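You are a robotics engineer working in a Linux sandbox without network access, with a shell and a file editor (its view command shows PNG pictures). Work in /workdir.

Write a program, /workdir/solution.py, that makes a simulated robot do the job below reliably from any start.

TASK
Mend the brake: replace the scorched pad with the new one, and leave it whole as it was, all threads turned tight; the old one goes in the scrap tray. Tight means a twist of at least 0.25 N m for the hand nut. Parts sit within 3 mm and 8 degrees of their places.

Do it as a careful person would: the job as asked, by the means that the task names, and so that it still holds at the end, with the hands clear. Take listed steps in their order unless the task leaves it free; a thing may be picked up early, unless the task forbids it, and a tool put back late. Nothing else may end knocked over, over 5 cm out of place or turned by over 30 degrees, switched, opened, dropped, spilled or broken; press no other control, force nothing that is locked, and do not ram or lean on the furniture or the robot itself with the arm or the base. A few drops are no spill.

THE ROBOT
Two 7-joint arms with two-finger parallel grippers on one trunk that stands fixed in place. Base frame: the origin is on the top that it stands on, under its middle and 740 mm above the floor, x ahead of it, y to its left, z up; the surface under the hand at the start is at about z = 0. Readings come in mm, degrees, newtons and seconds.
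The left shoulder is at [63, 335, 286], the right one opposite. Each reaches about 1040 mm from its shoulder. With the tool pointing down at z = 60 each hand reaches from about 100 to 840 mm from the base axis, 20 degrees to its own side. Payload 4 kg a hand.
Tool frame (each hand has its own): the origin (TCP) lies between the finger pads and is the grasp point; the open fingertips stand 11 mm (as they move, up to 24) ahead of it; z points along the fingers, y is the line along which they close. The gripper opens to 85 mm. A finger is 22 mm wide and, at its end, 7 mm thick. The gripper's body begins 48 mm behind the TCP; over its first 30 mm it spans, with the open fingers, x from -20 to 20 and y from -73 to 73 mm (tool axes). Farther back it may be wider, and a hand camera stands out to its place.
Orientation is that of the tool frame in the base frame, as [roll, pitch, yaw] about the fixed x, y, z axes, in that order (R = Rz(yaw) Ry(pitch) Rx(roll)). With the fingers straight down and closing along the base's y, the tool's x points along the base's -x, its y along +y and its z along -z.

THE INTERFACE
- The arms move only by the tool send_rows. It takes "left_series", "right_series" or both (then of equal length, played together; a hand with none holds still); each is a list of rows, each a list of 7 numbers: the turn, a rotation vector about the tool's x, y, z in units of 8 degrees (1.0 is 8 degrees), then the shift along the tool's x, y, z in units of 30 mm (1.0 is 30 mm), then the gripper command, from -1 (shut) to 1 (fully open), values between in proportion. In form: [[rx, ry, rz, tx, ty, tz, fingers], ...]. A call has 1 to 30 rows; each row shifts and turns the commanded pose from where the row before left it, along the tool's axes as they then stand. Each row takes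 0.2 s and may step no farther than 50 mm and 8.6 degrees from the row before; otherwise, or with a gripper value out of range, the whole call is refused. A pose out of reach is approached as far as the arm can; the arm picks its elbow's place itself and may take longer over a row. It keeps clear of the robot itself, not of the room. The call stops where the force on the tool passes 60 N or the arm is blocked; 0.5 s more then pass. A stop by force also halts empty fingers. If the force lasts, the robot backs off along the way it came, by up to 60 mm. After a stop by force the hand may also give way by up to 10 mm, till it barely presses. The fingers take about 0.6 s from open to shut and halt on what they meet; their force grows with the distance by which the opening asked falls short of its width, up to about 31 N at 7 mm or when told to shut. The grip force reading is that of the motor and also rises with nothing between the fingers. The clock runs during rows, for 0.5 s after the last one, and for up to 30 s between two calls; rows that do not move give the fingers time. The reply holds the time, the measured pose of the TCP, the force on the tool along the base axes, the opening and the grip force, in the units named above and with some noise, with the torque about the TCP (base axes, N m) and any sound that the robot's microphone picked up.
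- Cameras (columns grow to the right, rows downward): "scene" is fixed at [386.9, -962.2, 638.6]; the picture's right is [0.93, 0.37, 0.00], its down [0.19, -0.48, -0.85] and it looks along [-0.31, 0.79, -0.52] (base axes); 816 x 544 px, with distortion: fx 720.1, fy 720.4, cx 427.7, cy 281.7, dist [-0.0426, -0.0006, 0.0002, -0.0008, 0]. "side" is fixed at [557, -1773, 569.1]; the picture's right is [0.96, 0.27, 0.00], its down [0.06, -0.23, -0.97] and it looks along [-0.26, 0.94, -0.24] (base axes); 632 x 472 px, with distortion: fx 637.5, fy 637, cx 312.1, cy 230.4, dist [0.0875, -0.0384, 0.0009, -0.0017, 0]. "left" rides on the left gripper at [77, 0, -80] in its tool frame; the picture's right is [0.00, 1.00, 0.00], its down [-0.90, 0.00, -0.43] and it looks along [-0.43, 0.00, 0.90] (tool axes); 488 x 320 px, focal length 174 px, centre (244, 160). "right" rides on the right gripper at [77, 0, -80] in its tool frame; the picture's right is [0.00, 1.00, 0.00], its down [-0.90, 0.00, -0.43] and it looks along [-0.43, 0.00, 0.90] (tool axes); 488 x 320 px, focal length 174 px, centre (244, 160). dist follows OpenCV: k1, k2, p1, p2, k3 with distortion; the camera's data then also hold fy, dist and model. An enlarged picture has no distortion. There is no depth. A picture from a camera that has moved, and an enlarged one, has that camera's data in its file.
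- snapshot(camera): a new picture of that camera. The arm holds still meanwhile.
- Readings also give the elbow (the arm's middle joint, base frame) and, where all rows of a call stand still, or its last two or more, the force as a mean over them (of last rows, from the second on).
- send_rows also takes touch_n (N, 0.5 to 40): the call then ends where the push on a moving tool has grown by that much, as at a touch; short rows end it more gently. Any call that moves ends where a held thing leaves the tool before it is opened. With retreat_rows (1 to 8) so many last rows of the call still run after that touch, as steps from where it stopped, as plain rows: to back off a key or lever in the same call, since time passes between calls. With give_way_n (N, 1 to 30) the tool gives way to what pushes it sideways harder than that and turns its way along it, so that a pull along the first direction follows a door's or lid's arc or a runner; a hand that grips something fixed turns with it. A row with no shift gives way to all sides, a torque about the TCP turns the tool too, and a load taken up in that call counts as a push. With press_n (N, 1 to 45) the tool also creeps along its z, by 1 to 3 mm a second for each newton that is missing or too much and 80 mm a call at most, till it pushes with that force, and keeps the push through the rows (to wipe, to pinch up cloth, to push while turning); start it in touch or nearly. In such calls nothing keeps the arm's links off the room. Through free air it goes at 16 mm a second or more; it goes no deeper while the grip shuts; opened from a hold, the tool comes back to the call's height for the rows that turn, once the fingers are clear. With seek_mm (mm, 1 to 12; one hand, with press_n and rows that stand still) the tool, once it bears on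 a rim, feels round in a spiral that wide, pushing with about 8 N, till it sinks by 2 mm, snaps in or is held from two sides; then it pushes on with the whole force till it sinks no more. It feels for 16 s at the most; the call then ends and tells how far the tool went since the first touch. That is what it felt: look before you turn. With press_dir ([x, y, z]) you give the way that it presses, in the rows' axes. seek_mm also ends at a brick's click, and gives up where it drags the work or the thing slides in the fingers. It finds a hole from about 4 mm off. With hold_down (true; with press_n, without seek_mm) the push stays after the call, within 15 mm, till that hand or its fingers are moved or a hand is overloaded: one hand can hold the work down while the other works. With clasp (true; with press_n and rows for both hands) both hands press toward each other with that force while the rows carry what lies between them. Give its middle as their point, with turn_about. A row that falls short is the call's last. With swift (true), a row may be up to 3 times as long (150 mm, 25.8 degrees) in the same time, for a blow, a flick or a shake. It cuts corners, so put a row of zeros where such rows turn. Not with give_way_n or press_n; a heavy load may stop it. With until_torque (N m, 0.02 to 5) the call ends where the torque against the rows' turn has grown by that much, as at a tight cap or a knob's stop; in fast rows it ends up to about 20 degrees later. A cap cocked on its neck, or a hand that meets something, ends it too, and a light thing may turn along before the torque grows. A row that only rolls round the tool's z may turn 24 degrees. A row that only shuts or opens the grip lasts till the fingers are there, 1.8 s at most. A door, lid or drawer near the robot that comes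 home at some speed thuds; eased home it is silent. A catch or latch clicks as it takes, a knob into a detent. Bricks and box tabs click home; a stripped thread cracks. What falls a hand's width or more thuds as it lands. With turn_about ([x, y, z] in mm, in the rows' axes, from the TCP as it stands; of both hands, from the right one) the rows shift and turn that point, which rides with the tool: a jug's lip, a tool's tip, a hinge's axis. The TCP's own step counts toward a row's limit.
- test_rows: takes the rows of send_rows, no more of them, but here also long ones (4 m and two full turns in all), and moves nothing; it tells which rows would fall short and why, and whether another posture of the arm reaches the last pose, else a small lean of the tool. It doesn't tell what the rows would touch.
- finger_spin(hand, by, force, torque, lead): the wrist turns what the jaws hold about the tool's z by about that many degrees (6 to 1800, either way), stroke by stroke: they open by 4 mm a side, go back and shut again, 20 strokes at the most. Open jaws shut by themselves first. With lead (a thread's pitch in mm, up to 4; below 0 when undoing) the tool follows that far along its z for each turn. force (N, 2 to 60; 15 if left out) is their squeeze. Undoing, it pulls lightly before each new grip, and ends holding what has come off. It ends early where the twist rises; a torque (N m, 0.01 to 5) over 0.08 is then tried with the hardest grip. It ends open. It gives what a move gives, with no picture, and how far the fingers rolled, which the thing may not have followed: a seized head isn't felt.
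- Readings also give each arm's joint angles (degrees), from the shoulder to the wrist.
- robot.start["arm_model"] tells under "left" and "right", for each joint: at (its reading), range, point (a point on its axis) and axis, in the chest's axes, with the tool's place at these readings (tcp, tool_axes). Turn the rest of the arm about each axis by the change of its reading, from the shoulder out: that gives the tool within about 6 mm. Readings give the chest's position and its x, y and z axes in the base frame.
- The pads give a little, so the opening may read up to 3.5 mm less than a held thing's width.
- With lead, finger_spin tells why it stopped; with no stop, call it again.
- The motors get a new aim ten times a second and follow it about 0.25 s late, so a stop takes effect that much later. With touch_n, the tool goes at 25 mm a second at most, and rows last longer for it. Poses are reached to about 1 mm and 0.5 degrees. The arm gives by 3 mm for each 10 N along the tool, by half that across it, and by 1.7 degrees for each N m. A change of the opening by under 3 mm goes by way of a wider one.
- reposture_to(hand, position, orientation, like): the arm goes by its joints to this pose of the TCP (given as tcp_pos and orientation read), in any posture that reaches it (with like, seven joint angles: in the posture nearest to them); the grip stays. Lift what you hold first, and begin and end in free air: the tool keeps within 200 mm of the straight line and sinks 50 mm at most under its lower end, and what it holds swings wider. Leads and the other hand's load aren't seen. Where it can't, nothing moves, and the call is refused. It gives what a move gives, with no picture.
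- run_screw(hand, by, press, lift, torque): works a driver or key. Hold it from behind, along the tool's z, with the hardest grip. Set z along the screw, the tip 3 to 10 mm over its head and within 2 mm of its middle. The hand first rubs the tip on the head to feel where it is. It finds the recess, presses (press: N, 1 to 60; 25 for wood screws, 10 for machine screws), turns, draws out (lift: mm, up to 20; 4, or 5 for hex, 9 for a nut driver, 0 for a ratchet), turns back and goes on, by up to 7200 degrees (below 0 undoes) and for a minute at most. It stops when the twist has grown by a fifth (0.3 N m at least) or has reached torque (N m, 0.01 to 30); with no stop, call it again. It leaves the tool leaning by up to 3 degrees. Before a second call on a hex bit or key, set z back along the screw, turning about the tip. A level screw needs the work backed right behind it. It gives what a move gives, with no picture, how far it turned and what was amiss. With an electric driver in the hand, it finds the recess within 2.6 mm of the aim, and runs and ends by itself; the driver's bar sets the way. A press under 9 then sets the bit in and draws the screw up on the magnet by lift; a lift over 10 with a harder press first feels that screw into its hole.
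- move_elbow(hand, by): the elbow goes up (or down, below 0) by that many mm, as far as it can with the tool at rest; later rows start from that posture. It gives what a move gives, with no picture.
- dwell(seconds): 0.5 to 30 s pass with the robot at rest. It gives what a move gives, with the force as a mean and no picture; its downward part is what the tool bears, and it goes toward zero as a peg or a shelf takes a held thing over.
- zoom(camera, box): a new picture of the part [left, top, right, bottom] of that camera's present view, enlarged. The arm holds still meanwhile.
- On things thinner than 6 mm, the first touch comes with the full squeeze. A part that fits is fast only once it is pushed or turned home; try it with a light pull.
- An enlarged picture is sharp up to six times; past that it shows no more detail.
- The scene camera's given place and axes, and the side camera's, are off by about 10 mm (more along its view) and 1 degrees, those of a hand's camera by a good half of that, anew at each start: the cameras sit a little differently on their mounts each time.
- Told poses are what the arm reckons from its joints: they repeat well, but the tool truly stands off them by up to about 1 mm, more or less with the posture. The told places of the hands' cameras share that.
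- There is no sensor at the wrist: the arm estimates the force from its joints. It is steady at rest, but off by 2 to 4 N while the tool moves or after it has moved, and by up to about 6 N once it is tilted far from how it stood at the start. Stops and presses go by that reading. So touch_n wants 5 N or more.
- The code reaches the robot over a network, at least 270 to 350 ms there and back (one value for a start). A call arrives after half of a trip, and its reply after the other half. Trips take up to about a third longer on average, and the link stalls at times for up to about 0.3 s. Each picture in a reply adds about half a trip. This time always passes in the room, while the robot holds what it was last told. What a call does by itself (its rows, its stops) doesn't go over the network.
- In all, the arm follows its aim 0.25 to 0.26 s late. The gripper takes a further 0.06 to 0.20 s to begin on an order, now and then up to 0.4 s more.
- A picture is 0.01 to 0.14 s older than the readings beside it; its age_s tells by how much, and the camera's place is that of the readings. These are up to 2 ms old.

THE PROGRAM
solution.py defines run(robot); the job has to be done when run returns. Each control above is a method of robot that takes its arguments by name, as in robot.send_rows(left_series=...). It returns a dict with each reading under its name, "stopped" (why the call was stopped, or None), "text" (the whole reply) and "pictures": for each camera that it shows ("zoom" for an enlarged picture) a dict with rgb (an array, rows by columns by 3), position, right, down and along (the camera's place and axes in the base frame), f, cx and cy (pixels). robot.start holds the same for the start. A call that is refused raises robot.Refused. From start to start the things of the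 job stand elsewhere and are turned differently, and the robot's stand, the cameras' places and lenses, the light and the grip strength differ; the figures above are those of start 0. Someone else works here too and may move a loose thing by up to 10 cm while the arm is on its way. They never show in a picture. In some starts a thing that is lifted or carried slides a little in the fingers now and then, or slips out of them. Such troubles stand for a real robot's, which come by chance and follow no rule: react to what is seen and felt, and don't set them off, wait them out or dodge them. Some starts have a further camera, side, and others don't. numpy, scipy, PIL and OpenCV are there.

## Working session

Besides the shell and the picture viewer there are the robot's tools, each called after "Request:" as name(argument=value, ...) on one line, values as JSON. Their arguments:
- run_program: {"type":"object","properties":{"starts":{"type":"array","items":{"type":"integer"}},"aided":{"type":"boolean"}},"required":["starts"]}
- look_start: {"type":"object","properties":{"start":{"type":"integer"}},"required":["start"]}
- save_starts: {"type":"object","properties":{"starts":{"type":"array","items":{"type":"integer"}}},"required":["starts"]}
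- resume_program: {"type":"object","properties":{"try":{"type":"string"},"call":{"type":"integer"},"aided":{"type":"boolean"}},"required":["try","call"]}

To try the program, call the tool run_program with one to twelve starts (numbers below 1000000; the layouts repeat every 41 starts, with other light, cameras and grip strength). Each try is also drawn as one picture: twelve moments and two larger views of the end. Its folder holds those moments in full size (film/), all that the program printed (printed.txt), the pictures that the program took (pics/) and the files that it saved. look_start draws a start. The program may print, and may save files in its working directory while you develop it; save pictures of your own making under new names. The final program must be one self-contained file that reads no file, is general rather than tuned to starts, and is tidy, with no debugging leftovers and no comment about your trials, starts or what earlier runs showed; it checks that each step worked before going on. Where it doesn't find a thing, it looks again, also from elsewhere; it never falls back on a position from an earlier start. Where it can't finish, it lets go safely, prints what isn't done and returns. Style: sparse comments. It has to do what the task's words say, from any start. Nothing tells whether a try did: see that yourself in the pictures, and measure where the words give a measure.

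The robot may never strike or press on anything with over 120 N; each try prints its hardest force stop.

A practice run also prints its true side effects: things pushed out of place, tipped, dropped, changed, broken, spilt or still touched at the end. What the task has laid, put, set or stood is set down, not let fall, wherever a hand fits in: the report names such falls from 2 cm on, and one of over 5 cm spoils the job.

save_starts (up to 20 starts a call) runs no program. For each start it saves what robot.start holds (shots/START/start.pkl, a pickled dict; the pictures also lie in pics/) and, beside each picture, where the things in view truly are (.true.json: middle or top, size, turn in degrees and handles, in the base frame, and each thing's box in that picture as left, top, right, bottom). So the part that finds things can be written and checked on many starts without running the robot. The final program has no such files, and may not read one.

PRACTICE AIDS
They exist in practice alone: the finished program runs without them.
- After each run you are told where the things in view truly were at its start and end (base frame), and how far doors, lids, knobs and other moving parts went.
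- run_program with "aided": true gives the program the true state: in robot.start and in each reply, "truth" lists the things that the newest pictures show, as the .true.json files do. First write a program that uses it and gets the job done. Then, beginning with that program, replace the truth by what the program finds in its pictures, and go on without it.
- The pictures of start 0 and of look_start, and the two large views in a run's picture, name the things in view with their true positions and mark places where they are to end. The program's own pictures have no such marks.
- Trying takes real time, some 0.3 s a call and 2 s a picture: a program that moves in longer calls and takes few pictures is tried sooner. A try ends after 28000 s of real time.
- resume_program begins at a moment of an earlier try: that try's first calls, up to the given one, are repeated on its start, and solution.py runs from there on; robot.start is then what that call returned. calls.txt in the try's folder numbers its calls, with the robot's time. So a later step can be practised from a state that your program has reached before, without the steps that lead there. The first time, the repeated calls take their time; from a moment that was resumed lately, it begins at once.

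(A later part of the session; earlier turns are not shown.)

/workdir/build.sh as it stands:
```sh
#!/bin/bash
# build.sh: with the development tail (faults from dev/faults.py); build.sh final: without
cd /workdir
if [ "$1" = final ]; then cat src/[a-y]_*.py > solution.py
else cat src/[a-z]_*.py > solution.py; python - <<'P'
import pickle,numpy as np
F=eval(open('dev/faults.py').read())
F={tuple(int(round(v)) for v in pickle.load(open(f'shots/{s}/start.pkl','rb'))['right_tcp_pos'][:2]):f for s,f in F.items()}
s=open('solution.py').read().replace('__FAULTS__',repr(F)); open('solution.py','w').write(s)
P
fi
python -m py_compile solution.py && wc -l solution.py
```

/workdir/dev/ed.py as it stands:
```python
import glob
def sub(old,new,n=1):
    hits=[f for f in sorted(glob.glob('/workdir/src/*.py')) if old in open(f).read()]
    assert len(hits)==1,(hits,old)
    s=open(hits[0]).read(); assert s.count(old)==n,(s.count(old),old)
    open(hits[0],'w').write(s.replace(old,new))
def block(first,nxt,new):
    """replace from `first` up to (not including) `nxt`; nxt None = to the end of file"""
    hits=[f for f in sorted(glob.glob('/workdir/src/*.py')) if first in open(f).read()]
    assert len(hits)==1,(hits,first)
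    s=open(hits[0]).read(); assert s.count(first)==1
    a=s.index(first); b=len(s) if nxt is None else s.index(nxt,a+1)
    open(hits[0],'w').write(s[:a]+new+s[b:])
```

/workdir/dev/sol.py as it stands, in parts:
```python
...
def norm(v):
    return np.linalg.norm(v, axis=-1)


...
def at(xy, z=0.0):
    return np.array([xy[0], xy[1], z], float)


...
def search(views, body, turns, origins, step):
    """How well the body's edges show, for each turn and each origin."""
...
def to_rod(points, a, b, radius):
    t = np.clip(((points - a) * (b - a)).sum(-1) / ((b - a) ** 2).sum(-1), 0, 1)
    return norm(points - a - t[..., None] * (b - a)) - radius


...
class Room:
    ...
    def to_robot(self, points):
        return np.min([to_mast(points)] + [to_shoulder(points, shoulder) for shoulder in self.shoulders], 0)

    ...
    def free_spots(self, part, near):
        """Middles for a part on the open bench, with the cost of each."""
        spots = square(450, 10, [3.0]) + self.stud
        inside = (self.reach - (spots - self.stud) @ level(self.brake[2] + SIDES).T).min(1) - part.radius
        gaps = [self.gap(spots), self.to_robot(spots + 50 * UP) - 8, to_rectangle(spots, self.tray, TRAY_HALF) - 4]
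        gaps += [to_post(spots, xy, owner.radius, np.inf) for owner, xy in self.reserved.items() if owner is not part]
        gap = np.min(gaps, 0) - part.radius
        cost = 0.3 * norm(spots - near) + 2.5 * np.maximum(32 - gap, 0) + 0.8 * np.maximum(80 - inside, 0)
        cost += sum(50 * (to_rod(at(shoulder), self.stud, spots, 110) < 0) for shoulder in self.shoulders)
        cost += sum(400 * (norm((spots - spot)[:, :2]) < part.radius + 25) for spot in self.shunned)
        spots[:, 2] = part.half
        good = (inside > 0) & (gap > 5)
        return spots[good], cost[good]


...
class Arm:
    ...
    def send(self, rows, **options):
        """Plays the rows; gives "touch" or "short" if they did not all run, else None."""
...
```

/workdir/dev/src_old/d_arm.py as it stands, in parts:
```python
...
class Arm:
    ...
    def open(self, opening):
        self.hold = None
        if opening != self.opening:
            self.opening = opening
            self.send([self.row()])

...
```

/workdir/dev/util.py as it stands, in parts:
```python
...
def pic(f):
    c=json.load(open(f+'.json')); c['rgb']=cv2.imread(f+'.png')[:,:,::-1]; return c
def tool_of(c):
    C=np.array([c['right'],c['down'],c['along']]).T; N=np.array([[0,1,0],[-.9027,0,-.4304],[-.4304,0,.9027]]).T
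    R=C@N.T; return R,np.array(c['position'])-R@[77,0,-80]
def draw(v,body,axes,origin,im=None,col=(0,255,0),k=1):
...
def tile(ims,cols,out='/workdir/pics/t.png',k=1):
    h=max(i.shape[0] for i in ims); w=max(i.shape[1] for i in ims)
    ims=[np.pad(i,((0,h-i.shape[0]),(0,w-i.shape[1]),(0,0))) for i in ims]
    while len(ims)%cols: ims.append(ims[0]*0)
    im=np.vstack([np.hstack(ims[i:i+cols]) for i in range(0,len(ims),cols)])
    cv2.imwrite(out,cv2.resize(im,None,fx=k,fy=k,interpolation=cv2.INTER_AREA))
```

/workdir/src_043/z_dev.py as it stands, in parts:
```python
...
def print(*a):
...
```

View /workdir/runs/045_start434/film.png

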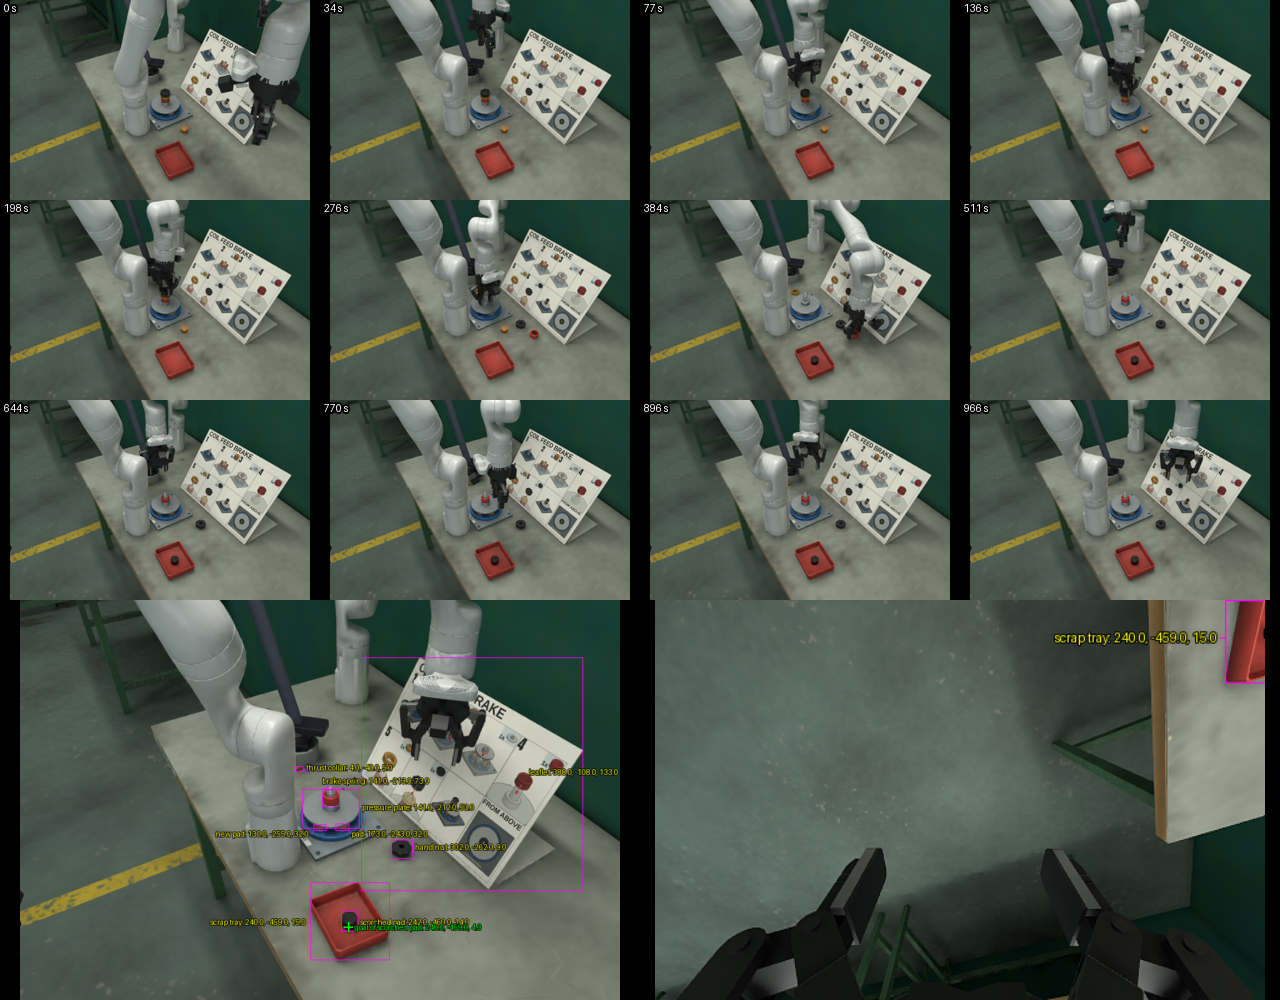

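```bash
cd /workdir/dev && ls ../runs/045_start434/pics | grep png | sed -n '20,60p' | tr '\n' ' ' && python3 - <<'E'
from util import *
import glob
fs=sorted(glob.glob('/workdir/runs/045_start434/pics/*.png'))
ims=[]
for f in fs:
    n=int(f.split('/')[-1][:3])
    if 182<=n<=260:
        c=pic(f[:-4]); 
        p=np.array([4,-40,5.])-c['position']; u=c['cx']+c['f']*(p@c['right'])/(p@c['along']); v=c['cy']+c['f']*(p@c['down'])/(p@c['along'])
        k=c['f']/norm(p)*75
        if not(0<u<c['rgb'].shape[1] and 0<v<c['rgb'].shape[0]): continue
        im=cv2.getRectSubPix(np.ascontiguousarray(c['rgb'][:,:,::-1]),(int(2*k),int(2*k)),(u,v)); im=cv2.resize(im,(300,300),interpolation=cv2.INTER_CUBIC)
        im=(255*(im/255)**.65).astype(np.uint8)
        cv2.putText(im,f.split('/')[-1][:-4]+' '+str(np.round(c['position']).astype(int)),(3,14),0,.45,(0,255,255)); ims.append(im)
tile(ims[:12],4)
E
```

```text
050_zoom.png 116_zoom.png 128_zoom.png 141_zoom.png 154_zoom.png 157_zoom.png 166_left.png 170_zoom.png 174_zoom.png 187_zoom.png 190_zoom.png 201_zoom.png 204_zoom.png 215_zoom.png 218_zoom.png 222_left.png 225_zoom.png 228_zoom.png 232_zoom.png 236_zoom.png 239_zoom.png 242_zoom.png 246_zoom.png 249_zoom.png 250_scene.png 251_side.png 254_left.png 259_zoom.png 262_zoom.png 267_zoom.png 270_zoom.png 274_zoom.png 278_zoom.png 281_zoom.png 284_zoom.png 285_scene.png 286_side.png 289_left.png 292_zoom.png 295_zoom.png 298_zoom.png 
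```

View /workdir/pics/t.png

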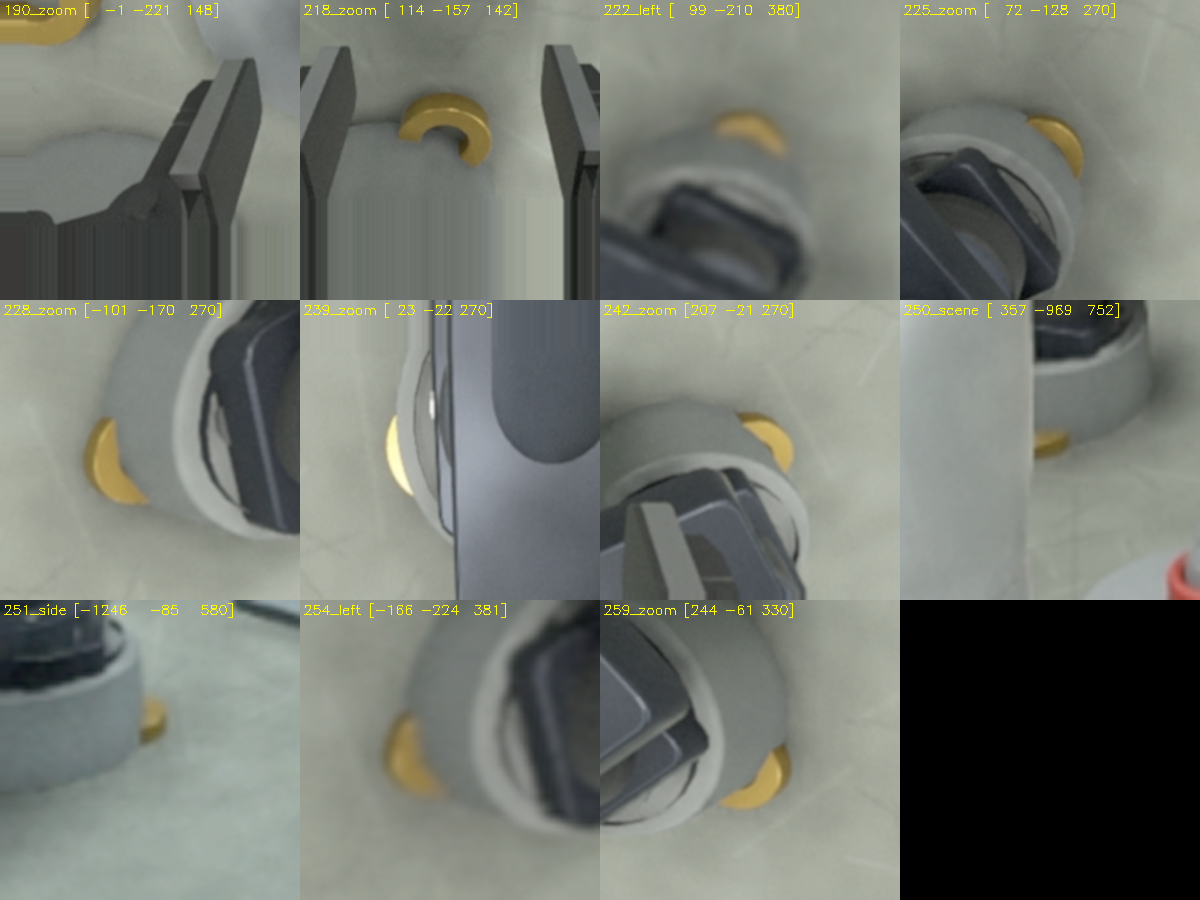

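```bash
cd /workdir/dev && cat > parked.py <<'E'
import glob,re,sys,numpy as np
R=[];M=[]
for f in sorted(sum((glob.glob(f'/workdir/runs/{p}_*/log.txt') for p in sys.argv[1:]),[])):
    step=''
    for l in open(f):
        if 'STEP' in l: step=l
        m=re.search(r'shifted ([a-z ]+) \[(.*?)\] 20 ->',l)
        if m and 'take_off' in step:
            p=np.array(m[2].split(),float); R.append((f.split('/')[3],m[1],*p[:2],np.hypot(*p[:2]),np.hypot(p[0]-60,abs(p[1])-330)))
d=np.array([r[4] for r in R]); b=np.array([r[5] for r in R])
print(len(R),'mast <110/130/150',[(d<k).mean().round(2) for k in(110,130,150)],'base',[(b<k).mean().round(2) for k in(110,130,150)])
for n in ('hand nut','thrust collar','brake spring','pressure plate'):
    s=np.array([r[1]==n for r in R]); print(n,np.percentile(d[s],[0,10,25,50]).round(),np.percentile(b[s],[0,10,25,50]).round())
E
python3 parked.py 038 040 043 045; grep -h MOVED ../runs/0[2-4]*/log.txt | awk '{$1="";$2="";print}' | cut -c1-110 | tail -50
```

```text
157 mast <110/130/150 [np.float64(0.02), np.float64(0.05), np.float64(0.1)] base [np.float64(0.0), np.float64(0.01), np.float64(0.15)]
hand nut [159. 195. 244. 294.] [139. 183. 222. 260.]
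thrust collar [109. 119. 159. 280.] [129. 139. 189. 248.]
brake spring [108. 168. 201. 285.] [134. 139. 259. 282.]
pressure plate [145. 149. 158. 182.] [131. 141. 153. 187.]
  MOVED new pad [256.0, -526.0, 10.0] [277.0, -573.0, 10.0] last seen 137
  MOVED new pad [277.0, -573.0, 10.0] [292.0, -607.0, 10.0] last seen 138
  MOVED pressure plate [81.0, -154.0, 11.0] [27.0, -145.0, 11.0] last seen 147
  MOVED new pad [238.0, -445.0, 10.0] [214.0, -446.0, 10.0] last seen 134
  MOVED new pad [214.0, -446.0, 10.0] [185.0, -448.0, 10.0] last seen 135
  MOVED brake spring [-80.0, -331.0, 10.0] [-69.0, -393.0, 10.0] last seen 181
  MOVED new pad [349.0, -559.0, 10.0] [277.0, -529.0, 10.0] last seen 143
  MOVED hand nut [289.0, 170.0, 21.0] [281.0, 167.0, 21.0] last seen 250
  MOVED new pad [183.0, -79.0, 10.0] [181.0, -167.0, 10.0] last seen 125
  MOVED thrust collar [291.0, -30.0, 5.0] [300.0, -23.0, 5.0] last seen 141
  MOVED thrust collar [300.0, -23.0, 5.0] [338.0, 8.0, 5.0] last seen 142
  MOVED hand nut [210.0, -201.0, 9.0] [223.0, -209.0, 9.0] last seen 90
  MOVED hand nut [205.0, 82.0, 21.0] [200.0, 75.0, 21.0] last seen 248
  MOVED hand nut [183.0, 24.0, 16.0] [184.0, 37.0, 9.0] last seen 272
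  MOVED pressure plate [82.0, -153.0, 11.0] [53.0, -173.0, 11.0] last seen 190
  MOVED pressure plate [53.0, -173.0, 11.0] [34.0, -186.0, 11.0] last seen 191
  MOVED hand nut [401.0, -283.0, 16.0] [387.0, -282.0, 9.0] last seen 264
  MOVED pressure plate [-18.0, 164.0, 11.0] [-41.0, 117.0, 11.0] last seen 174
  MOVED hand nut [291.0, 150.0, 22.0] [314.0, 120.0, 9.0] last seen 305
  MOVED new pad [392.0, -369.0, 10.0] [369.0, -373.0, 10.0] last seen 147
  MOVED new pad [369.0, -373.0, 10.0] [338.0, -378.0, 10.0] last seen 148
  MOVED pressure plate [82.0, -155.0, 11.0] [39.0, -184.0, 11.0] last seen 226
  MOVED hand nut [275.0, -144.0, 21.0] [244.0, -145.0, 9.0] last seen 290
  MOVED hand nut [113.0, -143.0, 16.0] [124.0, -147.0, 9.0] last seen 321
  MOVED hand nut [282.0, -133.0, 22.0] [245.0, -131.0, 9.0] last seen 278
  MOVED hand nut [1879.0, -396.0, -719.0] [2235.0, -339.0, -719.0] last seen 82
  MOVED hand nut [2235.0, -339.0, -719.0] [2325.0, -324.0, -719.0] last seen 83
  MOVED hand nut [2325.0, -324.0, -719.0] [2646.0, -270.0, -719.0] last seen 84
  MOVED hand nut [2646.0, -270.0, -719.0] [2678.0, -265.0, -719.0] last seen 85
  MOVED hand nut [2678.0, -265.0, -719.0] [2734.0, -255.0, -719.0] last seen 86
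  MOVED hand nut [2734.0, -255.0, -719.0] [2799.0, -244.0, -719.0] last seen 87
  MOVED scrap tray [370.0, -511.0, 15.0] [382.0, -518.0, 15.0] last seen 113
  MOVED hand nut [371.0, -204.0, 21.0] [347.0, -198.0, 9.0] last seen 262
  MOVED hand nut [162.0, -73.0, 9.0] [121.0, -46.0, 9.0] last seen 131
  MOVED hand nut [121.0, -46.0, 9.0] [96.0, -30.0, 9.0] last seen 132
  MOVED thrust collar [-60.0, -281.0, 5.0] [-36.0, -341.0, 5.0] last seen 175
  MOVED thrust collar [-36.0, -341.0, 5.0] [-32.0, -353.0, 5.0] last seen 176
  MOVED new pad [263.0, -132.0, 10.0] [271.0, -103.0, 10.0] last seen 183
  MOVED new pad [271.0, -103.0, 10.0] [281.0, -69.0, 10.0] last seen 184
  MOVED new pad [281.0, -69.0, 10.0] [283.0, -61.0, 10.0] last seen 185
  MOVED hand nut [391.0, -261.0, 9.0] [381.0, -233.0, 9.0] last seen 209
  MOVED hand nut [381.0, -233.0, 9.0] [372.0, -206.0, 9.0] last seen 210
  MOVED brake spring [310.0, -203.0, 10.0] [285.0, -189.0, 17.0] last seen 192
  MOVED brake spring [-60.0, -190.0, 20.0] [-70.0, -189.0, 10.0] last seen 132
  MOVED new pad [173.0, -124.0, 10.0] [170.0, -87.0, 10.0] last seen 77
  MOVED new pad [234.0, -37.0, 10.0] [255.0, -50.0, 10.0] last seen 149
  MOVED new pad [255.0, -50.0, 10.0] [288.0, -71.0, 10.0] last seen 150
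  MOVED new pad [288.0, -71.0, 10.0] [312.0, -87.0, 10.0] last seen 151
  MOVED thrust collar [61.0, -102.0, 5.0] [29.0, -67.0, 5.0] last seen 180
  MOVED thrust collar [29.0, -67.0, 5.0] [4.0, -40.0, 5.0] last seen 181
```

```bash
cd /workdir/dev && cat > e46.py <<'E'
from ed import *
sub('''        cost += sum(50 * (to_rod(at(shoulder), self.stud, spots, 110) < 0) for shoulder in self.shoulders)
''','''        cost += 1.5 * np.maximum(100 - self.to_robot(spots), 0)
        cost += sum(50 * (to_rod(at(shoulder), self.stud, spots, 110) < 0) for shoulder in self.shoulders)
''')
E
python3 e46.py && cd .. && ./build.sh && cd dev && for r in 045_start4{27,21,40,25,42,50,10,17,13,36,37,34}; do echo $r tests=$(grep -c "test:" ../runs/$r/log.txt) swung=$(grep -c SWUNG ../runs/$r/log.txt) short=$(grep -c "send.*out of reach" ../runs/$r/log.txt) leant=$(grep -c leant ../runs/$r/log.txt); done; time timeout 560 python3 kin.py "[(-45,-200,50),(-45,-350,50),(90,150,50),(-135,350,50),(-45,-300,50),(-45,-250,50),(90,200,100)]" 12 8000
```

```text
2179 solution.py
045_start427 tests=0 swung=0 short=0 leant=0
045_start421 tests=0 swung=0 short=0 leant=0
045_start440 tests=0 swung=0 short=0 leant=0
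045_start425 tests=0 swung=0 short=0 leant=0
045_start442 tests=0 swung=0 short=0 leant=0
045_start450 tests=0 swung=0 short=0 leant=0
045_start410 tests=0 swung=0 short=0 leant=0
045_start417 tests=0 swung=0 short=0 leant=0
045_start413 tests=1 swung=0 short=0 leant=0
045_start436 tests=0 swung=0 short=0 leant=0
045_start437 tests=0 swung=0 short=0 leant=0
045_start434 tests=11 swung=0 short=0 leant=0
84 of 84
real	7m33.202s
user	14m53.614s
sys	0m0.614s
```

```bash
cd /workdir && cat src/a_model.py src/b_vision.py
```

```text
"""Replace the scorched pad of the coil feed brake.

Lengths are in mm, angles in degrees. A tool pose is [x, y, z, heading, lean]: the heading is
where the hand's camera stands, the lean is about the closing line and raises that camera.
"""
import re
from dataclasses import dataclass
from itertools import accumulate, islice

import cv2
import numpy as np
from scipy import ndimage
from scipy.optimize import least_squares
from scipy.spatial.transform import Rotation

UP = np.array([0.0, 0.0, 1.0])
OPEN, SHUT = 85.0, 0.0


class Trouble(Exception):
    """A step did not work."""


class Blocked(Trouble):
    """An arm met something that it should not have."""


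class NoWay(Trouble):
    """No route leads to where an arm is wanted."""


# ---------------------------------------------------------------- geometry

def wrap(angle):
    return (angle + 180.0) % 360.0 - 180.0


def norm(v):
    return np.linalg.norm(v, axis=-1)


def bearing(v):
    return np.degrees(np.arctan2(v[..., 1], v[..., 0]))


def angle_between(a, b):
    return np.degrees(np.arctan2(norm(np.cross(a, b)), (a * b).sum(-1)))


def level(angle):
    a = np.radians(angle)
    return np.stack([np.cos(a), np.sin(a), np.zeros_like(a)], -1)


def at(xy, z=0.0):
    return np.array([xy[0], xy[1], z], float)


def turned(angle):
    return np.stack([level(angle), level(angle + 90.0), level(angle) * 0 + UP], -1)


def tipped(tilt, towards):
    return Rotation.from_euler("yz", [tilt, towards], degrees=True).as_matrix()


def rotation(vector):
    return Rotation.from_rotvec(vector, degrees=True).as_matrix()


def tool_axes(heading, lean):
    out, t = level(heading), np.radians(lean)[..., None]
    x = np.cos(t) * out + np.sin(t) * UP
    z = np.sin(t) * out - np.cos(t) * UP
    return np.stack([x, np.cross(z, x), z], -1)


def raised(pose, by):
    """The pose moved up by a height, or by a vector."""
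    return pose + np.r_[by if np.ndim(by) else by * UP, 0, 0]


def grid(*axes):
    return np.stack(np.meshgrid(*axes, indexing="ij"), -1).reshape(-1, len(axes))


def span(half, step):
    n = int(round(half / step))
    return np.arange(-n, n + 1) * float(step)


def square(half, step, heights=(0.0,)):
    return grid(span(half, step), span(half, step), heights)


def circle(radius, z, n):
    return radius * level(np.arange(n) * 360.0 / n) + z * UP


def rectangle(half, z):
    return np.array([(sx * half[0], sy * half[1], z) for sx, sy in ((-1, -1), (1, -1), (1, 1), (-1, 1))])


def outline(corners, n):
    """Points along the sides of a polygon, and the sides' directions."""
    a = np.array(corners, float)
    side = np.roll(a, -1, 0) - a
    points = a[:, None] + np.linspace(0.08, 0.92, n)[None, :, None] * side[:, None]
    return points.reshape(-1, 3), np.repeat(side / norm(side)[:, None], n, 0)


def in_base(points, place):
    """Points of a thing that stands on the bench at [x, y, yaw]."""
    return points @ turned(place[2]).T + at(place)


def in_thing(points, place):
    return (points - at(place)) @ turned(place[2])


# ---------------------------------------------------------------- the things

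@dataclass(frozen=True)
class Part:
    name: str
    colour: str
    half: float         # half its height
    barrels: tuple      # (radius, bottom, top) about its middle, from the lowest up
    bore: float
    width: float        # between the shut fingers
    opening: float      # of the fingers round it
    depth: float        # how far the fingertips reach past its middle
    seat: float         # height of its middle in the brake
    lobes: int = 0

    @property
    def radius(self):
        return max(self.barrels)[0]

    @property
    def reversible(self):
        return len(self.barrels) == 1

    def standoff(self, tilt):
        """Height of its middle over what it rests on."""
        t = np.radians(tilt)
        return self.half * abs(np.cos(t)) + self.radius * abs(np.sin(t))


NUT = Part("hand nut", "black", 9.0, ((15.2, -8.7, -5), (20.0, -5, 8.5)), 5.3, 41.5, 57.0, 6.5, 102.0, lobes=7)
COLLAR = Part("thrust collar", "brass", 5.0, ((19.6, -4.5, 4.5),), 10.7, 38.5, 54.0, 3.5, 88.0)
SPRING = Part("brake spring", "red", 10.0, ((17.2, -8, 8),), 10.8, 33.5, 50.0, 7.0, 73.0)
PLATE = Part("pressure plate", "steel", 10.5, ((60.0, -10.5, -5.5), (18.3, -5.5, 10.5)), 10.7, 36.5, 53.0, 3.5, 52.5)
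OLD_PAD = Part("scorched pad", "black", 10.0, ((14.0, -9.5, 9.5),), 0.0, 28.0, 39.0, 0.0, 32.0)
NEW_PAD = Part("new pad", "orange", 10.0, ((14.0, -9.5, 9.5),), 0.0, 28.0, 39.0, 0.0, 32.0)
STACK = (PLATE, SPRING, COLLAR, NUT)

BASE_HALF, BASE_TOP = (85.0, 85.0), 10.0
DISC = (68.5, 10.0, 21.5)
SHAFT = ((10.0, 22.0, 89.0), (5.0, 89.0, 107.5))
POCKETS, PAD_TOP = circle(44.0, NEW_PAD.seat, 6), NEW_PAD.seat + NEW_PAD.half
PITCH, THREAD_START = 1.5, 111.0
TRAY_HALF, TRAY_RIM, TRAY_FLOOR = (60.0, 50.0), 30.0, 4.0
LEAFLET_HALF, LEAFLET_FOOT, LEAFLET_RIDGE, LEAFLET_TOP = 210.0, 96.5, 37.5, 265.0
LEAFLET_FACE = np.array([(-LEAFLET_HALF, -LEAFLET_FOOT, 0), (LEAFLET_HALF, -LEAFLET_FOOT, 0),
                         (LEAFLET_HALF, LEAFLET_RIDGE, LEAFLET_TOP), (-LEAFLET_HALF, LEAFLET_RIDGE, LEAFLET_TOP)])
LEAFLET_SOLID = np.vstack([outline(LEAFLET_FACE, 9)[0], LEAFLET_FACE, rectangle((LEAFLET_HALF, LEAFLET_FOOT), 0)])
ARM_BASE = np.vstack([circle(46, z, 16) for z in range(0, 200, 20)])
MAST_ROD = np.array([(-5.0, 0, 110), (-160, 0, 740)])
MAST_SOLIDS = (np.vstack([circle(46, z, 12) for z in (0, 90)]), grid([-117, 73], [-30, 30], [85, 125]),
               (np.linspace(*MAST_ROD, 20)[:, None] + circle(21, 0, 8)).reshape(-1, 3))


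@dataclass
class Lie:
    """Where a part's middle is, and how far and which way its top is tipped."""
    middle: np.ndarray
    tilt: float = 0.0
    towards: float = 0.0

    @property
    def axes(self):
        return tipped(self.tilt, self.towards)


# ---------------------------------------------------------------- the hand

UPPER_ARM, FOREARM, WRIST = 421.0, 314.5, 309.6
HAND_CAMERA = np.array([77.0, 0.0, -80.0])
HAND_CAMERA_AXES = np.array([[0, 1, 0], [-0.9027, 0, -0.4304], [-0.4304, 0, 0.9027]]).T


def tip_ahead(opening):
    """How far the fingertips stand ahead of the TCP."""
    return np.sqrt(57.1 ** 2 - (opening / 2 - 5.3) ** 2) - 32.3


def finger_solids(opening):
    """Corners of the convex pieces of the gripper that its own camera sees, in the tool frame."""
    tip, y = tip_ahead(opening), opening / 2
    pieces = [grid([-38, 38], [-42, 42], [-70, -52]), grid([-20, 20], [-42, 42], [-70, -46])]
    for s in (-1, 1):
        pieces += [np.vstack([grid([-11.5, 11.5], [s * y, s * (y + 7.5)], [tip - 42, tip - 5]),
                              grid([-8, 8], [s * y, s * (y + 7.5)], [tip - 1.5])]),
                   grid([-9, 9], [s * (y + 6), s * (y + 14)], [tip - 42, tip - 11]),
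                   np.vstack([grid([-15, 15], [s * y, s * (y + 20)], [tip - 37]),
                              grid([-21, 21], [s * 5, s * 78], [-60])])]
    return pieces


def hand_balls(opening):
    """[x, y, z, radius] of balls that fill the wrist, the cameras and the gripper, in the tool frame."""
    tip, y = tip_ahead(opening), opening / 2
    balls = [(0, 0, z, 39) for z in range(-105, -270, -32)]
    balls += [(0, 0, -WRIST, 55), (0, 0, -66, 20), (82, 0, -92, 19), (85, 0, -112, 19), (55, 0, -100, 14),
              (-44, 0, -92, 13), (-44, 0, -114, 13), (58, 0, -152, 22)]
    for s in (-1, 1):
        balls += [(58, s * 28, -152, 22), (0, s * 25, -64, 21), (0, s * (40 + 0.14 * opening), -62, 21),
                  (0, s * (y + 12), tip - 48, 17), (0, s * (y + 7), tip - 29, 11)]
        for side in (-1, 1):
            balls += [(4 * side, s * (y + 7), tip - 16, 7.5), (6 * side, s * (y + 3.5), tip - 5, 5)]
    return np.array(balls, float)


# ---------------------------------------------------------------- pictures

HUES = {"red": (3, 11), "orange": (29, 9), "brass": (44, 9), "blue": (208, 20)}


class View:
    """One picture and the place of its camera."""

    def __init__(self, picture):
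        self.rgb = np.asarray(picture["rgb"], np.float32) / 255
        self.eye = np.array(picture["position"], float)
        self.axes = np.array([picture[k] for k in ("right", "down", "along")], float).T
        self.f = np.array([picture["f"], picture.get("fy", picture["f"])], float)
        self.centre = np.array([picture["cx"], picture["cy"]], float) - 0.5
        self.dist = picture.get("dist")
        self.fixed = True
        self.tone = cv2.GaussianBlur(np.log(self.rgb + 0.06), (0, 0), 0.9)
        self.free = np.ones(self.rgb.shape[:2], np.float32)
        self.grey = self.own_grey()
        self.maps = {}

    def own_grey(self):
        top = self.rgb.max(2)
        dull = (top - self.rgb.min(2) < 0.3 * top) & (top > 0.15) & (self.free > 0)
        return np.median(self.rgb[dull], 0) if dull.sum() > 500 else np.full(3, 0.4)

    def project(self, points):
        d = (points - self.eye) @ self.axes
        xy = d[..., :2] / np.maximum(d[..., 2:], 1.0)
        if self.dist is not None:
            r2 = np.minimum((xy ** 2).sum(-1, keepdims=True), 1.5)
            xy = xy * (1 + self.dist[0] * r2 + self.dist[1] * r2 ** 2)
        return np.clip(xy * self.f + self.centre, -9e3, 9e3)

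    def scale(self, point):
        return self.f[0] / max((point - self.eye) @ self.axes[:, 2], 30.0)

    def hide(self, solid):
        solid = solid[(solid - self.eye) @ self.axes[:, 2] > 10]
        if len(solid) > 2:
            cv2.fillConvexPoly(self.free, cv2.convexHull(np.round(self.project(solid)).astype(np.int32)), 0)

    @staticmethod
    def read(image, uv):
        flat = uv.reshape(-1, 2).astype(np.float32)
        padded = np.resize(flat, (len(flat) // 1024 + 1, 1024, 2))
        got = cv2.remap(image, padded, None, cv2.INTER_LINEAR)
        return got.reshape(-1, *image.shape[2:])[:len(flat)].reshape(*uv.shape[:-1], *image.shape[2:])

    def tint(self, colour):
        """How much each pixel is of this colour, from 0 to 1."""
        if colour not in self.maps:
            rgb = cv2.GaussianBlur(self.rgb, (0, 0), 0.7) * (self.grey.mean() / self.grey) ** 0.5
            hue, sat, val = cv2.split(cv2.cvtColor(rgb.astype(np.float32), cv2.COLOR_RGB2HSV))
            val = val / self.grey.mean()
            if colour == "black":
                factors = [(0.85 - val) / 0.5, (0.65 - sat) / 0.15]
            elif colour == "steel":
                factors = [(val - 0.35) / 0.2, (0.4 - sat) / 0.1]
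            else:
                middle, half = HUES[colour]
                factors = [(half + 4 - abs(wrap(hue - middle))) / 6, (sat - 0.3) / 0.15, (val - 0.1) / 0.1]
            self.maps[colour] = np.clip(factors, 0, 1).prod(0).astype(np.float32)
        return self.maps[colour] * self.free

    def share(self, colour, points):
        """The share of this colour among the points in sight."""
        uv = self.project(points)
        return self.read(self.tint(colour), uv).mean(-1) / np.maximum(self.read(self.free, uv).mean(-1), 0.4)

    def edge(self, uv, along, blur):
        """How clearly an edge runs this way through each pixel, from 0 to 1."""
        key = round(float(blur), 1)
        if key not in self.maps:
            tone = cv2.GaussianBlur(self.tone, (0, 0), key)
            gx, gy = (cv2.Sobel(tone, -1, *d, scale=np.hypot(key, 1.2) / 8) for d in ((1, 0), (0, 1)))
            self.maps[key] = np.dstack([(gx * gx).sum(2), (gx * gy).sum(2), (gy * gy).sum(2)])
        tx, ty = np.moveaxis(along, -1, 0) / (norm(along) + 1e-6)
        xx, xy, yy = np.moveaxis(self.read(self.maps[key], uv), -1, 0)
        across = xx * ty ** 2 - 2 * xy * tx * ty + yy * tx ** 2
        match = np.maximum(2 * across - xx - yy, 0) / (xx + yy + 1e-6)
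        strength = np.sqrt(xx + yy)
        return match ** 2 * strength / (strength + 0.08)

    def mean_in_sight(self, values, uv, weights):
        seen = self.read(self.free, uv) * weights
        return (values * seen).sum(-1) / np.maximum(seen.sum(-1), 0.6 * weights.sum(-1) + 1e-6)

    def contour(self, points, tangents, blur):
        """How well edges run through the points, from 0 to 1."""
        uv = self.project(points)
        along = self.project(points + tangents) - uv
        return self.mean_in_sight(self.edge(uv, along, blur), uv, norm(along))

    def silhouette(self, points):
        """How much of the points' outline has an edge within 2 mm of it, from 0 to 1."""
        hull = cv2.convexHull(self.project(points).astype(np.float32))[:, 0]
        hull = np.vstack([hull, hull[0]])
        way = np.r_[0, np.cumsum(norm(np.diff(hull, axis=0)))]
        uv = np.stack([np.interp(np.arange(60) * way[-1] / 60, way, c) for c in hull.T], 1)
        along = np.roll(uv, -1, 0) - np.roll(uv, 1, 0)
        normal = along[:, ::-1] * [1, -1] / (norm(along)[:, None] + 1e-6)
        comb = uv + span(2, 0.4)[:, None, None] * self.scale(points.mean(0)) * normal
        return self.mean_in_sight(np.clip(self.edge(comb, along, 0.8).max(0) / 0.25 - 0.8, 0, 1), uv, np.ones(60))


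class Body:
    """The edges of a thing made of upright barrels (radius, bottom, top, x, y, lobes), bores and lines."""

    def __init__(self, barrels=(), bores=(), lines=()):
        self.barrels = [(*barrel, 0, 0, 0)[:6] for barrel in barrels]
        points, tangents = [p for p, _ in lines], [t for _, t in lines]
        rims = [(r, z, x, y, lobes) for r, z0, z1, x, y, lobes in self.barrels for z in (z0, z1)]
        for r, z, x, y, lobes in rims + [(r, z, 0, 0, 0) for r, z in bores]:
            n = int(20 + r * 1.6)
            wave = bool(lobes) * np.cos(lobes * np.arange(n) * 2 * np.pi / n)
            ring = circle(1.0, 0.0, n) * (r + wave)[:, None] + [x, y, z]
            along = np.roll(ring, -1, 0) - np.roll(ring, 1, 0)
            points.append(ring)
            tangents.append(along / norm(along)[:, None])
        self.points, self.tangents = np.vstack(points), np.vstack(tangents)

    def in_sight(self, points, eye):
        ray = eye - points
        rise = np.where(abs(ray[:, 2]) < 1e-3, 1e-3, ray[:, 2])
        seen = np.ones(len(points), bool)
        for r, z0, z1, x, y, lobes in self.barrels:
            t0, t1 = np.sort([(z - points[:, 2]) / rise for z in (z0 + 0.3, z1 - 0.3)], 0).clip(0, 1)
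            off = points[:, :2] - [x, y]
            t = np.clip(-(off * ray[:, :2]).sum(1) / ((ray[:, :2] ** 2).sum(1) + 1e-6), t0, t1)
            seen &= (t1 <= t0) | (norm(off + t[:, None] * ray[:, :2]) > r - (1.3 if lobes else 0.2))
        return seen

    def edges(self, view, axes, origin):
        """The edges that the view can see, in the body's own frame."""
        eye = (view.eye - origin) @ axes
        points, tangents = [self.points], [self.tangents]
        for r, z0, z1, x, y, lobes in self.barrels:
            away = np.hypot(eye[0] - x, eye[1] - y)
            if z1 - z0 > 8 and away > 1.5 * r and not lobes:
                for sign in (-1, 1):
                    foot = r * level(bearing(eye[:2] - [x, y]) + sign * np.degrees(np.arccos(r / away)))
< truncated lines 367-401 >
... the body's edges show, for each turn and each origin."""
    scores, centre = np.zeros((len(turns), len(origins))), origins.mean(0)
    for view in views:
        blur = np.clip(0.5 * step * view.scale(centre), 0.8, 6)
        for score, axes in zip(scores, turns):
            points, tangents = body.edges(view, axes, centre)
            some = slice(None, None, len(points) // 140 + 1)
            score += view.contour(points[some] @ axes.T + origins[:, None], tangents[some] @ axes.T, blur)
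    return scores / len(views)


def best_pose(views, body, turns, origins, step):
    turn, origin = divmod(search(views, body, turns, origins, step).argmax(), len(origins))
    return turns[turn], origins[origin]


def trace(view, body, axes, origin, reach):
    """Pairs the body's edge points with the picture's edges up to `reach` pixels off."""
    points, tangents = body.edges(view, axes, origin)
    uv = view.project(points @ axes.T + origin)
    t = view.project((points + tangents) @ axes.T + origin) - uv
    normal = t[:, ::-1] * [1, -1] / (norm(t)[:, None] + 1e-9)
    steps = span(reach + 1.5, 0.5)
    comb = uv[:, None] + steps[None, :, None] * normal[:, None]
    keep = view.read(view.free, comb).min(1) > 0.9
    points, uv, normal, comb = points[keep], uv[keep], normal[keep], comb[keep]
    profile = view.read(view.tone, comb)
    slope, steps = norm(profile[:, 4:] - profile[:, :-4]), steps[3:-3]
    a, b, c = slope[:, :-2], slope[:, 1:-1], slope[:, 2:]
    peak = np.where((b >= a) & (b > c), b / (b + 0.15), 0) * np.exp(-(steps / reach) ** 2)
    rows, best = np.arange(len(uv)), peak.argmax(1)
    a, b, c = a[rows, best], b[rows, best], c[rows, best]
    off = steps[best] + np.clip(0.25 * (a - c) / np.minimum(a - 2 * b + c, -1e-6), -0.5, 0.5)
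    weight = np.where((peak[rows, best] > 0) & (b > 0.03), b / (b + 0.1), 0)
    return points, uv + off[:, None] * normal, normal, weight


FLAT, TUMBLING = np.array([10, 10, 0, 0, 0, 10]), np.array([10, 10, 10, 20, 20, 20])


def fit(views, body, axes, origin, freedom, reaches=(7, 4, 2.5, 2.5)):
    """Draws a pose onto the edges, within a freedom of shift and turn; gives it and the share of edges met."""
    def pose(x):
        return rotation(x[3:] * freedom[3:]) @ axes, origin + x[:3] * freedom[:3]

    def misfits(x):
        turn, place = pose(x)
        return np.concatenate([((view.project(points @ turn.T + place) - target) * normal).sum(1) * weight
                               for view, (points, target, normal, weight) in zip(views, traced)] + [0.5 * x])

    x = np.zeros(6)
    for reach in reaches:
        traced = [trace(view, body, *pose(x), reach) for view in views]
        x = least_squares(misfits, x, loss="cauchy", f_scale=reach / 5, max_nfev=20).x
    weights = np.concatenate([pairs[3] for pairs in traced])
    met = abs(misfits(x)[:-6]) < 1.3 * weights
    return (*pose(x), met.sum() / max(len(met), 30 * len(views)))


def align(view, body, near, half, step, yaws):
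    """The [x, y, yaw] of a body that stands on the bench, and the share of edges met."""
    pose = best_pose([view], body, turned(yaws), square(half, step) + at(near), step)
    axes, origin, met = fit([view], body, *pose, FLAT)
    return at(origin, bearing(axes[:, 0])), met


class HandCamera:
    """A hand's camera, with its true place in the tool frame."""

    def __init__(self, picture, tcp):
        self.axes, self.eye, self.greys = HAND_CAMERA_AXES, HAND_CAMERA, []
        self.f, self.size = picture["f"], np.array(np.shape(picture["rgb"])[1::-1])
        self.shift = tcp - self.told_tool(View(picture))[1]

    @staticmethod
    def told_tool(view):
        axes = view.axes @ HAND_CAMERA_AXES.T
        return axes, view.eye - axes @ HAND_CAMERA

    def view(self, picture, opening):
        view = View(picture)
        axes, tcp = self.told_tool(view)
        view.axes, view.eye, view.fixed = axes @ self.axes, tcp + self.shift + axes @ self.eye, False
        for solid in finger_solids(opening):
            view.hide(solid @ axes.T + tcp + self.shift)
        if picture["f"] < 1.01 * self.f or not self.greys:
            self.greys.append(view.own_grey())
        view.grey = np.median(self.greys, 0)
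        return view

    def box(self, point, radius):
        """The part of the picture that shows what lies within `radius` of a point in the tool frame."""
        d = (point - self.eye) @ self.axes
        scale = self.f / max(d[2], 30.0)
        half = self.size / 2 * np.clip(2 * radius * scale / self.size[1], 1 / 6, 1)
        middle = np.clip(self.size / 2 + d[:2] * scale, half, self.size - half)
        return [int(v) for v in np.r_[middle - half, middle + half]]

    def calibrate(self, picture, opening):
        """Finds the camera's place from where it sees the fingers."""
        view, body = View(picture), finger_edges(opening)
        axes, tcp = self.told_tool(view)
        for half, step in ((18, 1.5), (3, 0.6)):
            shifts = square(half, step, span(1.2 * half, 2 * step)) @ view.axes.T
            tcp = best_pose([view], body, [axes], tcp + shifts, step)[1]
        axes, tcp, met = fit([view], body, axes, tcp, np.array([9, 9, 9, 0.3, 0.3, 0.3]), (7, 5, 3, 2.5))
        if met > 0.6:
            self.axes, self.eye = axes.T @ view.axes, axes.T @ (view.eye - tcp)


# ---------------------------------------------------------------- finding things

def patch(radius, z):
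    return np.vstack([circle(radius, z, 8), circle(radius / 2, z, 4)])


def core(part):
    """Points inside a part's widest barrel."""
    radius, bottom, top = max(part.barrels)
    return circle((radius + part.bore) / 2, (bottom + top) / 2, 10)


def brake_look(view, spots):
    def share(colour, points):
        return view.share(colour, spots[:, None] + points)
    blue = share("blue", circle(66, 19, 24)) - share("blue", np.vstack([circle(100, 5, 12), circle(25, 47, 6)]))
    stack = sum(share(part.colour, circle(part.radius * 0.8, part.seat, 6)) for part in STACK[1:])
    return np.maximum(blue, 0) * (1 + stack) / 2


def tray_look(view, spots):
    inside, around = (view.share("red", spots[:, None] + points) for points in (patch(42, 20), circle(92, 20, 12)))
    return np.maximum(inside - around, 0) ** 2


def part_look(part):
    def look(view, spots):
        middles = spots[:, None] + part.half * UP
        if part is PLATE:
            rim = circle(part.radius, part.barrels[0][2], 24)
            return view.contour(middles + rim, np.cross(UP, rim) / part.radius, 1.5) ** 2
        sectors = view.share(part.colour, middles[:, None] + circle(part.radius + 18, 0, 12).reshape(6, 2, 3))
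        return np.maximum(view.share(part.colour, middles + core(part)) - np.sort(sectors)[:, -2], 0)
    return look


def vote(views, look, likely=None, count=1):
    """Bench places where the views, each within its own error, agree on a thing; the best first."""
    xs, ys = np.arange(-300.0, 760, 6), span(800, 6)
    spots = grid(xs, ys, [0.0])
    total = np.zeros((len(xs), len(ys)))
    for view in views:
        score = look(view, spots).reshape(total.shape)
        slack, trust, peak = (13, 0.6, 0.05) if view.fixed else (5, 1.0, 0.3)
        total += trust * (ndimage.maximum_filter(score, slack) + peak * score)
    total = ndimage.gaussian_filter(total, 0.8).ravel() * (likely(spots) if likely else 1)
    found = []
    while len(found) < count and total.max() > 0.12:
        found.append(spots[total.argmax()])
        total[norm(spots - found[-1]) < 70] = 0
    return found


def find_leaflet(views, brake):
    """The leaflet's [x, y, yaw], by its white face and its rim, and the share of the rim that shows there."""
    rim, along = outline(LEAFLET_FACE, 9)
    normal = np.cross(LEAFLET_FACE[1] - LEAFLET_FACE[0], LEAFLET_FACE[3] - LEAFLET_FACE[0])
    inward = np.cross(normal / norm(normal), along)
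    close = [view for view in views if not view.fixed]
    pales = [np.log(cv2.GaussianBlur(cv2.dilate(view.rgb.min(2), np.ones((3, 3))), (0, 0), 1) + 0.06) for view in views]

    def placed(points, places):
        return points @ turned(places[:, 2]).transpose(0, 2, 1) + (places * [1, 1, 0])[:, None]

    def paleness(places, margin):
        total, borders = 0, [placed(rim + s * margin * inward, places) for s in (1, -1)]
        for view, pale in zip(views, pales):
            inner, outer = map(view.project, borders)
            face = view.read(pale, inner)
            step = np.clip(face - view.read(pale, outer), -0.15, 0.4)
            step *= np.where(step > 0, np.clip((face - np.percentile(pale, 97) + 0.5) / 0.3, 0, 1), 1)
            total += (step * view.read(view.free, inner) * view.read(view.free, outer)).mean(1)
        return total

    def edginess(places, blur):
        total, points, ahead = 0, placed(rim, places), placed(rim + along, places)
        for view in close:
            uv = view.project(points)
            total += (view.edge(uv, view.project(ahead) - uv, blur) * view.read(view.free, uv)).mean(1)
        return total

    def best(places, score, count):
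        scores = np.concatenate([score(some) for some in np.array_split(places, len(places) // 4000 + 1)])
        return places[np.argsort(-scores)[:count]]

    def around(places, *extent):
        return np.unique((places[:, None] + square(*extent)).reshape(-1, 3), axis=0)

    places = square(480, 24, np.arange(0.0, 360, 6))
    places = places[(places * level(places[:, 2] + 90)).sum(1) > 130] + at(brake).round()
    places = best(places, lambda some: paleness(some, 24), 400)
    places = best(around(places, 16, 8, span(4, 2)), lambda some: paleness(some, 14) + edginess(some, 2.0), 30)
    place, = best(around(places, 6, 2, span(1, 0.5)), lambda some: paleness(some, 9) + 2 * edginess(some, 0.8), 1)
    axes, origin, met = fit(close, LEAFLET, turned(place[2]), at(place), np.array([5, 5, 0, 0, 0, 2]), (3, 2))
    return at(origin, bearing(axes[:, 0])), met


def bench_reach(views, brake, side, known):
    """How far the bench is seen to go on from the brake, to one side, beyond the points known to be on it."""
    out, across = level(brake[2] + side), level(brake[2] + side + 90)
    known = known - at(brake)
    offsets = (known @ out).max() + np.arange(20.0, 450, 6)
    along = np.linspace(max((known @ across).min(), -350), min((known @ across).max(), 350), 50)
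    lines = at(brake) + offsets[:, None, None] * out + along[:, None] * across
    in_sight, edge = np.zeros((2, len(offsets)), bool)
    for view in views:
        inner, outer = (view.project(lines + s * out) for s in (-10, 10))
        seen = view.read(view.free, inner) * view.read(view.free, outer) > 0.99
        steps = view.read(view.tone, inner) - view.read(view.tone, outer)
        for i in np.flatnonzero(seen.sum(1) >= 20):
            in_sight[i] = True
            edge[i] |= norm(np.median(steps[i, seen[i]], 0)) > 0.17
    return offsets[np.argmax(np.r_[(edge | ~in_sight)[:-1], True])]


def measure_tray(view, near):
    """The tray's [x, y, yaw], and how well it shows there."""
    place, met = align(view, TRAY, near, 24, 4, np.arange(0.0, 180, 5))
    return place, met * view.share("red", in_base(TRAY.points * [0.88, 0.88, 1], place)) ** 3


def colour_shares(views, part, colour, axes, middles):
    return [view.share(colour, middles[..., None, :] + core(part) @ axes.T) for view in views]


def best_fits(views, part, turns, middles, step, freedom, count):
    """The best of these poses of a part, made exact."""
    body = body_of(part)
    tinted = [0.2 + np.mean(colour_shares(views, part, part.colour, axes, middles), 0) for axes in turns]
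    scores = search(views, body, turns, middles, step) * tinted
    spins = turned(np.arange(max(part.lobes, 1)) * 360.0 / max(part.lobes, 1) ** 2)
    for turn in np.argsort(-scores.max(1))[:count]:
        axes, middle, _ = fit(views, body, turns[turn], middles[scores[turn].argmax()], freedom, (7, 4))
        axes, middle = best_pose(views, body, axes @ spins, middle + square(4, 1), 1)
        yield fit(views, body, axes, middle, freedom, (4, 2.5, 2.5))[:2]


def evidence(view, part, axes, middle):
    """How well a view, within its own error, shows a part's edges and its outline."""
    body, middles = body_of(part), middle + square(1.5, 0.5) @ view.axes.T
    scores = search([view], body, [axes], middles, 0)[0]
    return scores.max(), view.silhouette(body.points @ axes.T + middles[scores.argmax()])


def measure_shifted(view, part, lie, half):
    """The lie of a part that has at most been shifted by `half`; None if it is not there."""
    (axes, middle), = best_fits([view], part, [lie.axes], square(half, 2) + lie.middle, 2, FLAT, 1)
    colours = [part.colour] + ["steel"] * (part.colour == "black")      # black glares from straight above
    tinted = max(colour_shares([view], part, colour, axes, middle)[0] for colour in colours)
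    if evidence(view, part, axes, middle)[0] * min(tinted / 0.3, 1) > 0.42:
        return Lie(middle, lie.tilt, lie.towards)
    return None


def boss_on_top(views, middle):
    """Whether a nut that lies flat shows the ring of its boss, as it does when upside down."""
    ring = circle(NUT.barrels[0][0], NUT.half, 40)
    points = (middle + square(1.5, 0.5, span(4, 1)))[:, None] + ring
    return np.mean([view.contour(points, np.cross(UP, ring) / 15, 0.8).max() for view in views]) > 0.39


def measure_tumbled(views, part, middles):
    """The lies, of any tilt and near these middles, in which all views show a part; the likeliest first."""
    steepest = 20 if part is PLATE else 90 if part.reversible else 180
    turns = [tipped(tilt, towards) for tilt in np.linspace(0, steepest, max(steepest // 22, 2) + 1)
             for towards in np.linspace(0, 360, int(1 + 16 * np.sin(np.radians(tilt)) ** 0.7), endpoint=False)]
    if part is not PLATE:
        ball = np.vstack([core(part), core(part)[:, ::-1]]) * 0.8
        filled = np.prod([0.1 + view.share(part.colour, middles[:, None] + ball) for view in views], 0)
        middles = middles[np.argsort(-filled)[:900]]
    found = []
    for axes, middle in best_fits(views, part, turns, middles, 4.0, TUMBLING, 10):
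        edges, outlines = np.transpose([evidence(view, part, axes, middle) for view in views])
        tinted = max(colour_shares(views, part, part.colour, axes, middle))
        wrong_side_up = part is NUT and abs(axes[2, 2]) > 0.8 and boss_on_top(views, middle) != (axes[2, 2] < 0)
        if edges.min() > 0.33 and outlines.min() > 0.8 and tinted > 0.3 and not wrong_side_up:
            axis = axes[:, 2] * (-1 if part.reversible and axes[2, 2] < 0 else 1)
            tilt = np.degrees(np.arccos(np.clip(axis[2], -1, 1)))
            lie = Lie(middle, tilt, bearing(axis)) if tilt > (4 if part is PLATE else 14) else Lie(middle)
            found.append((edges.mean() + outlines.mean() - 0.1 * abs(np.sin(np.radians(2 * tilt))), lie))
    return [lie for _, lie in sorted(found, key=lambda entry: -entry[0])]
```

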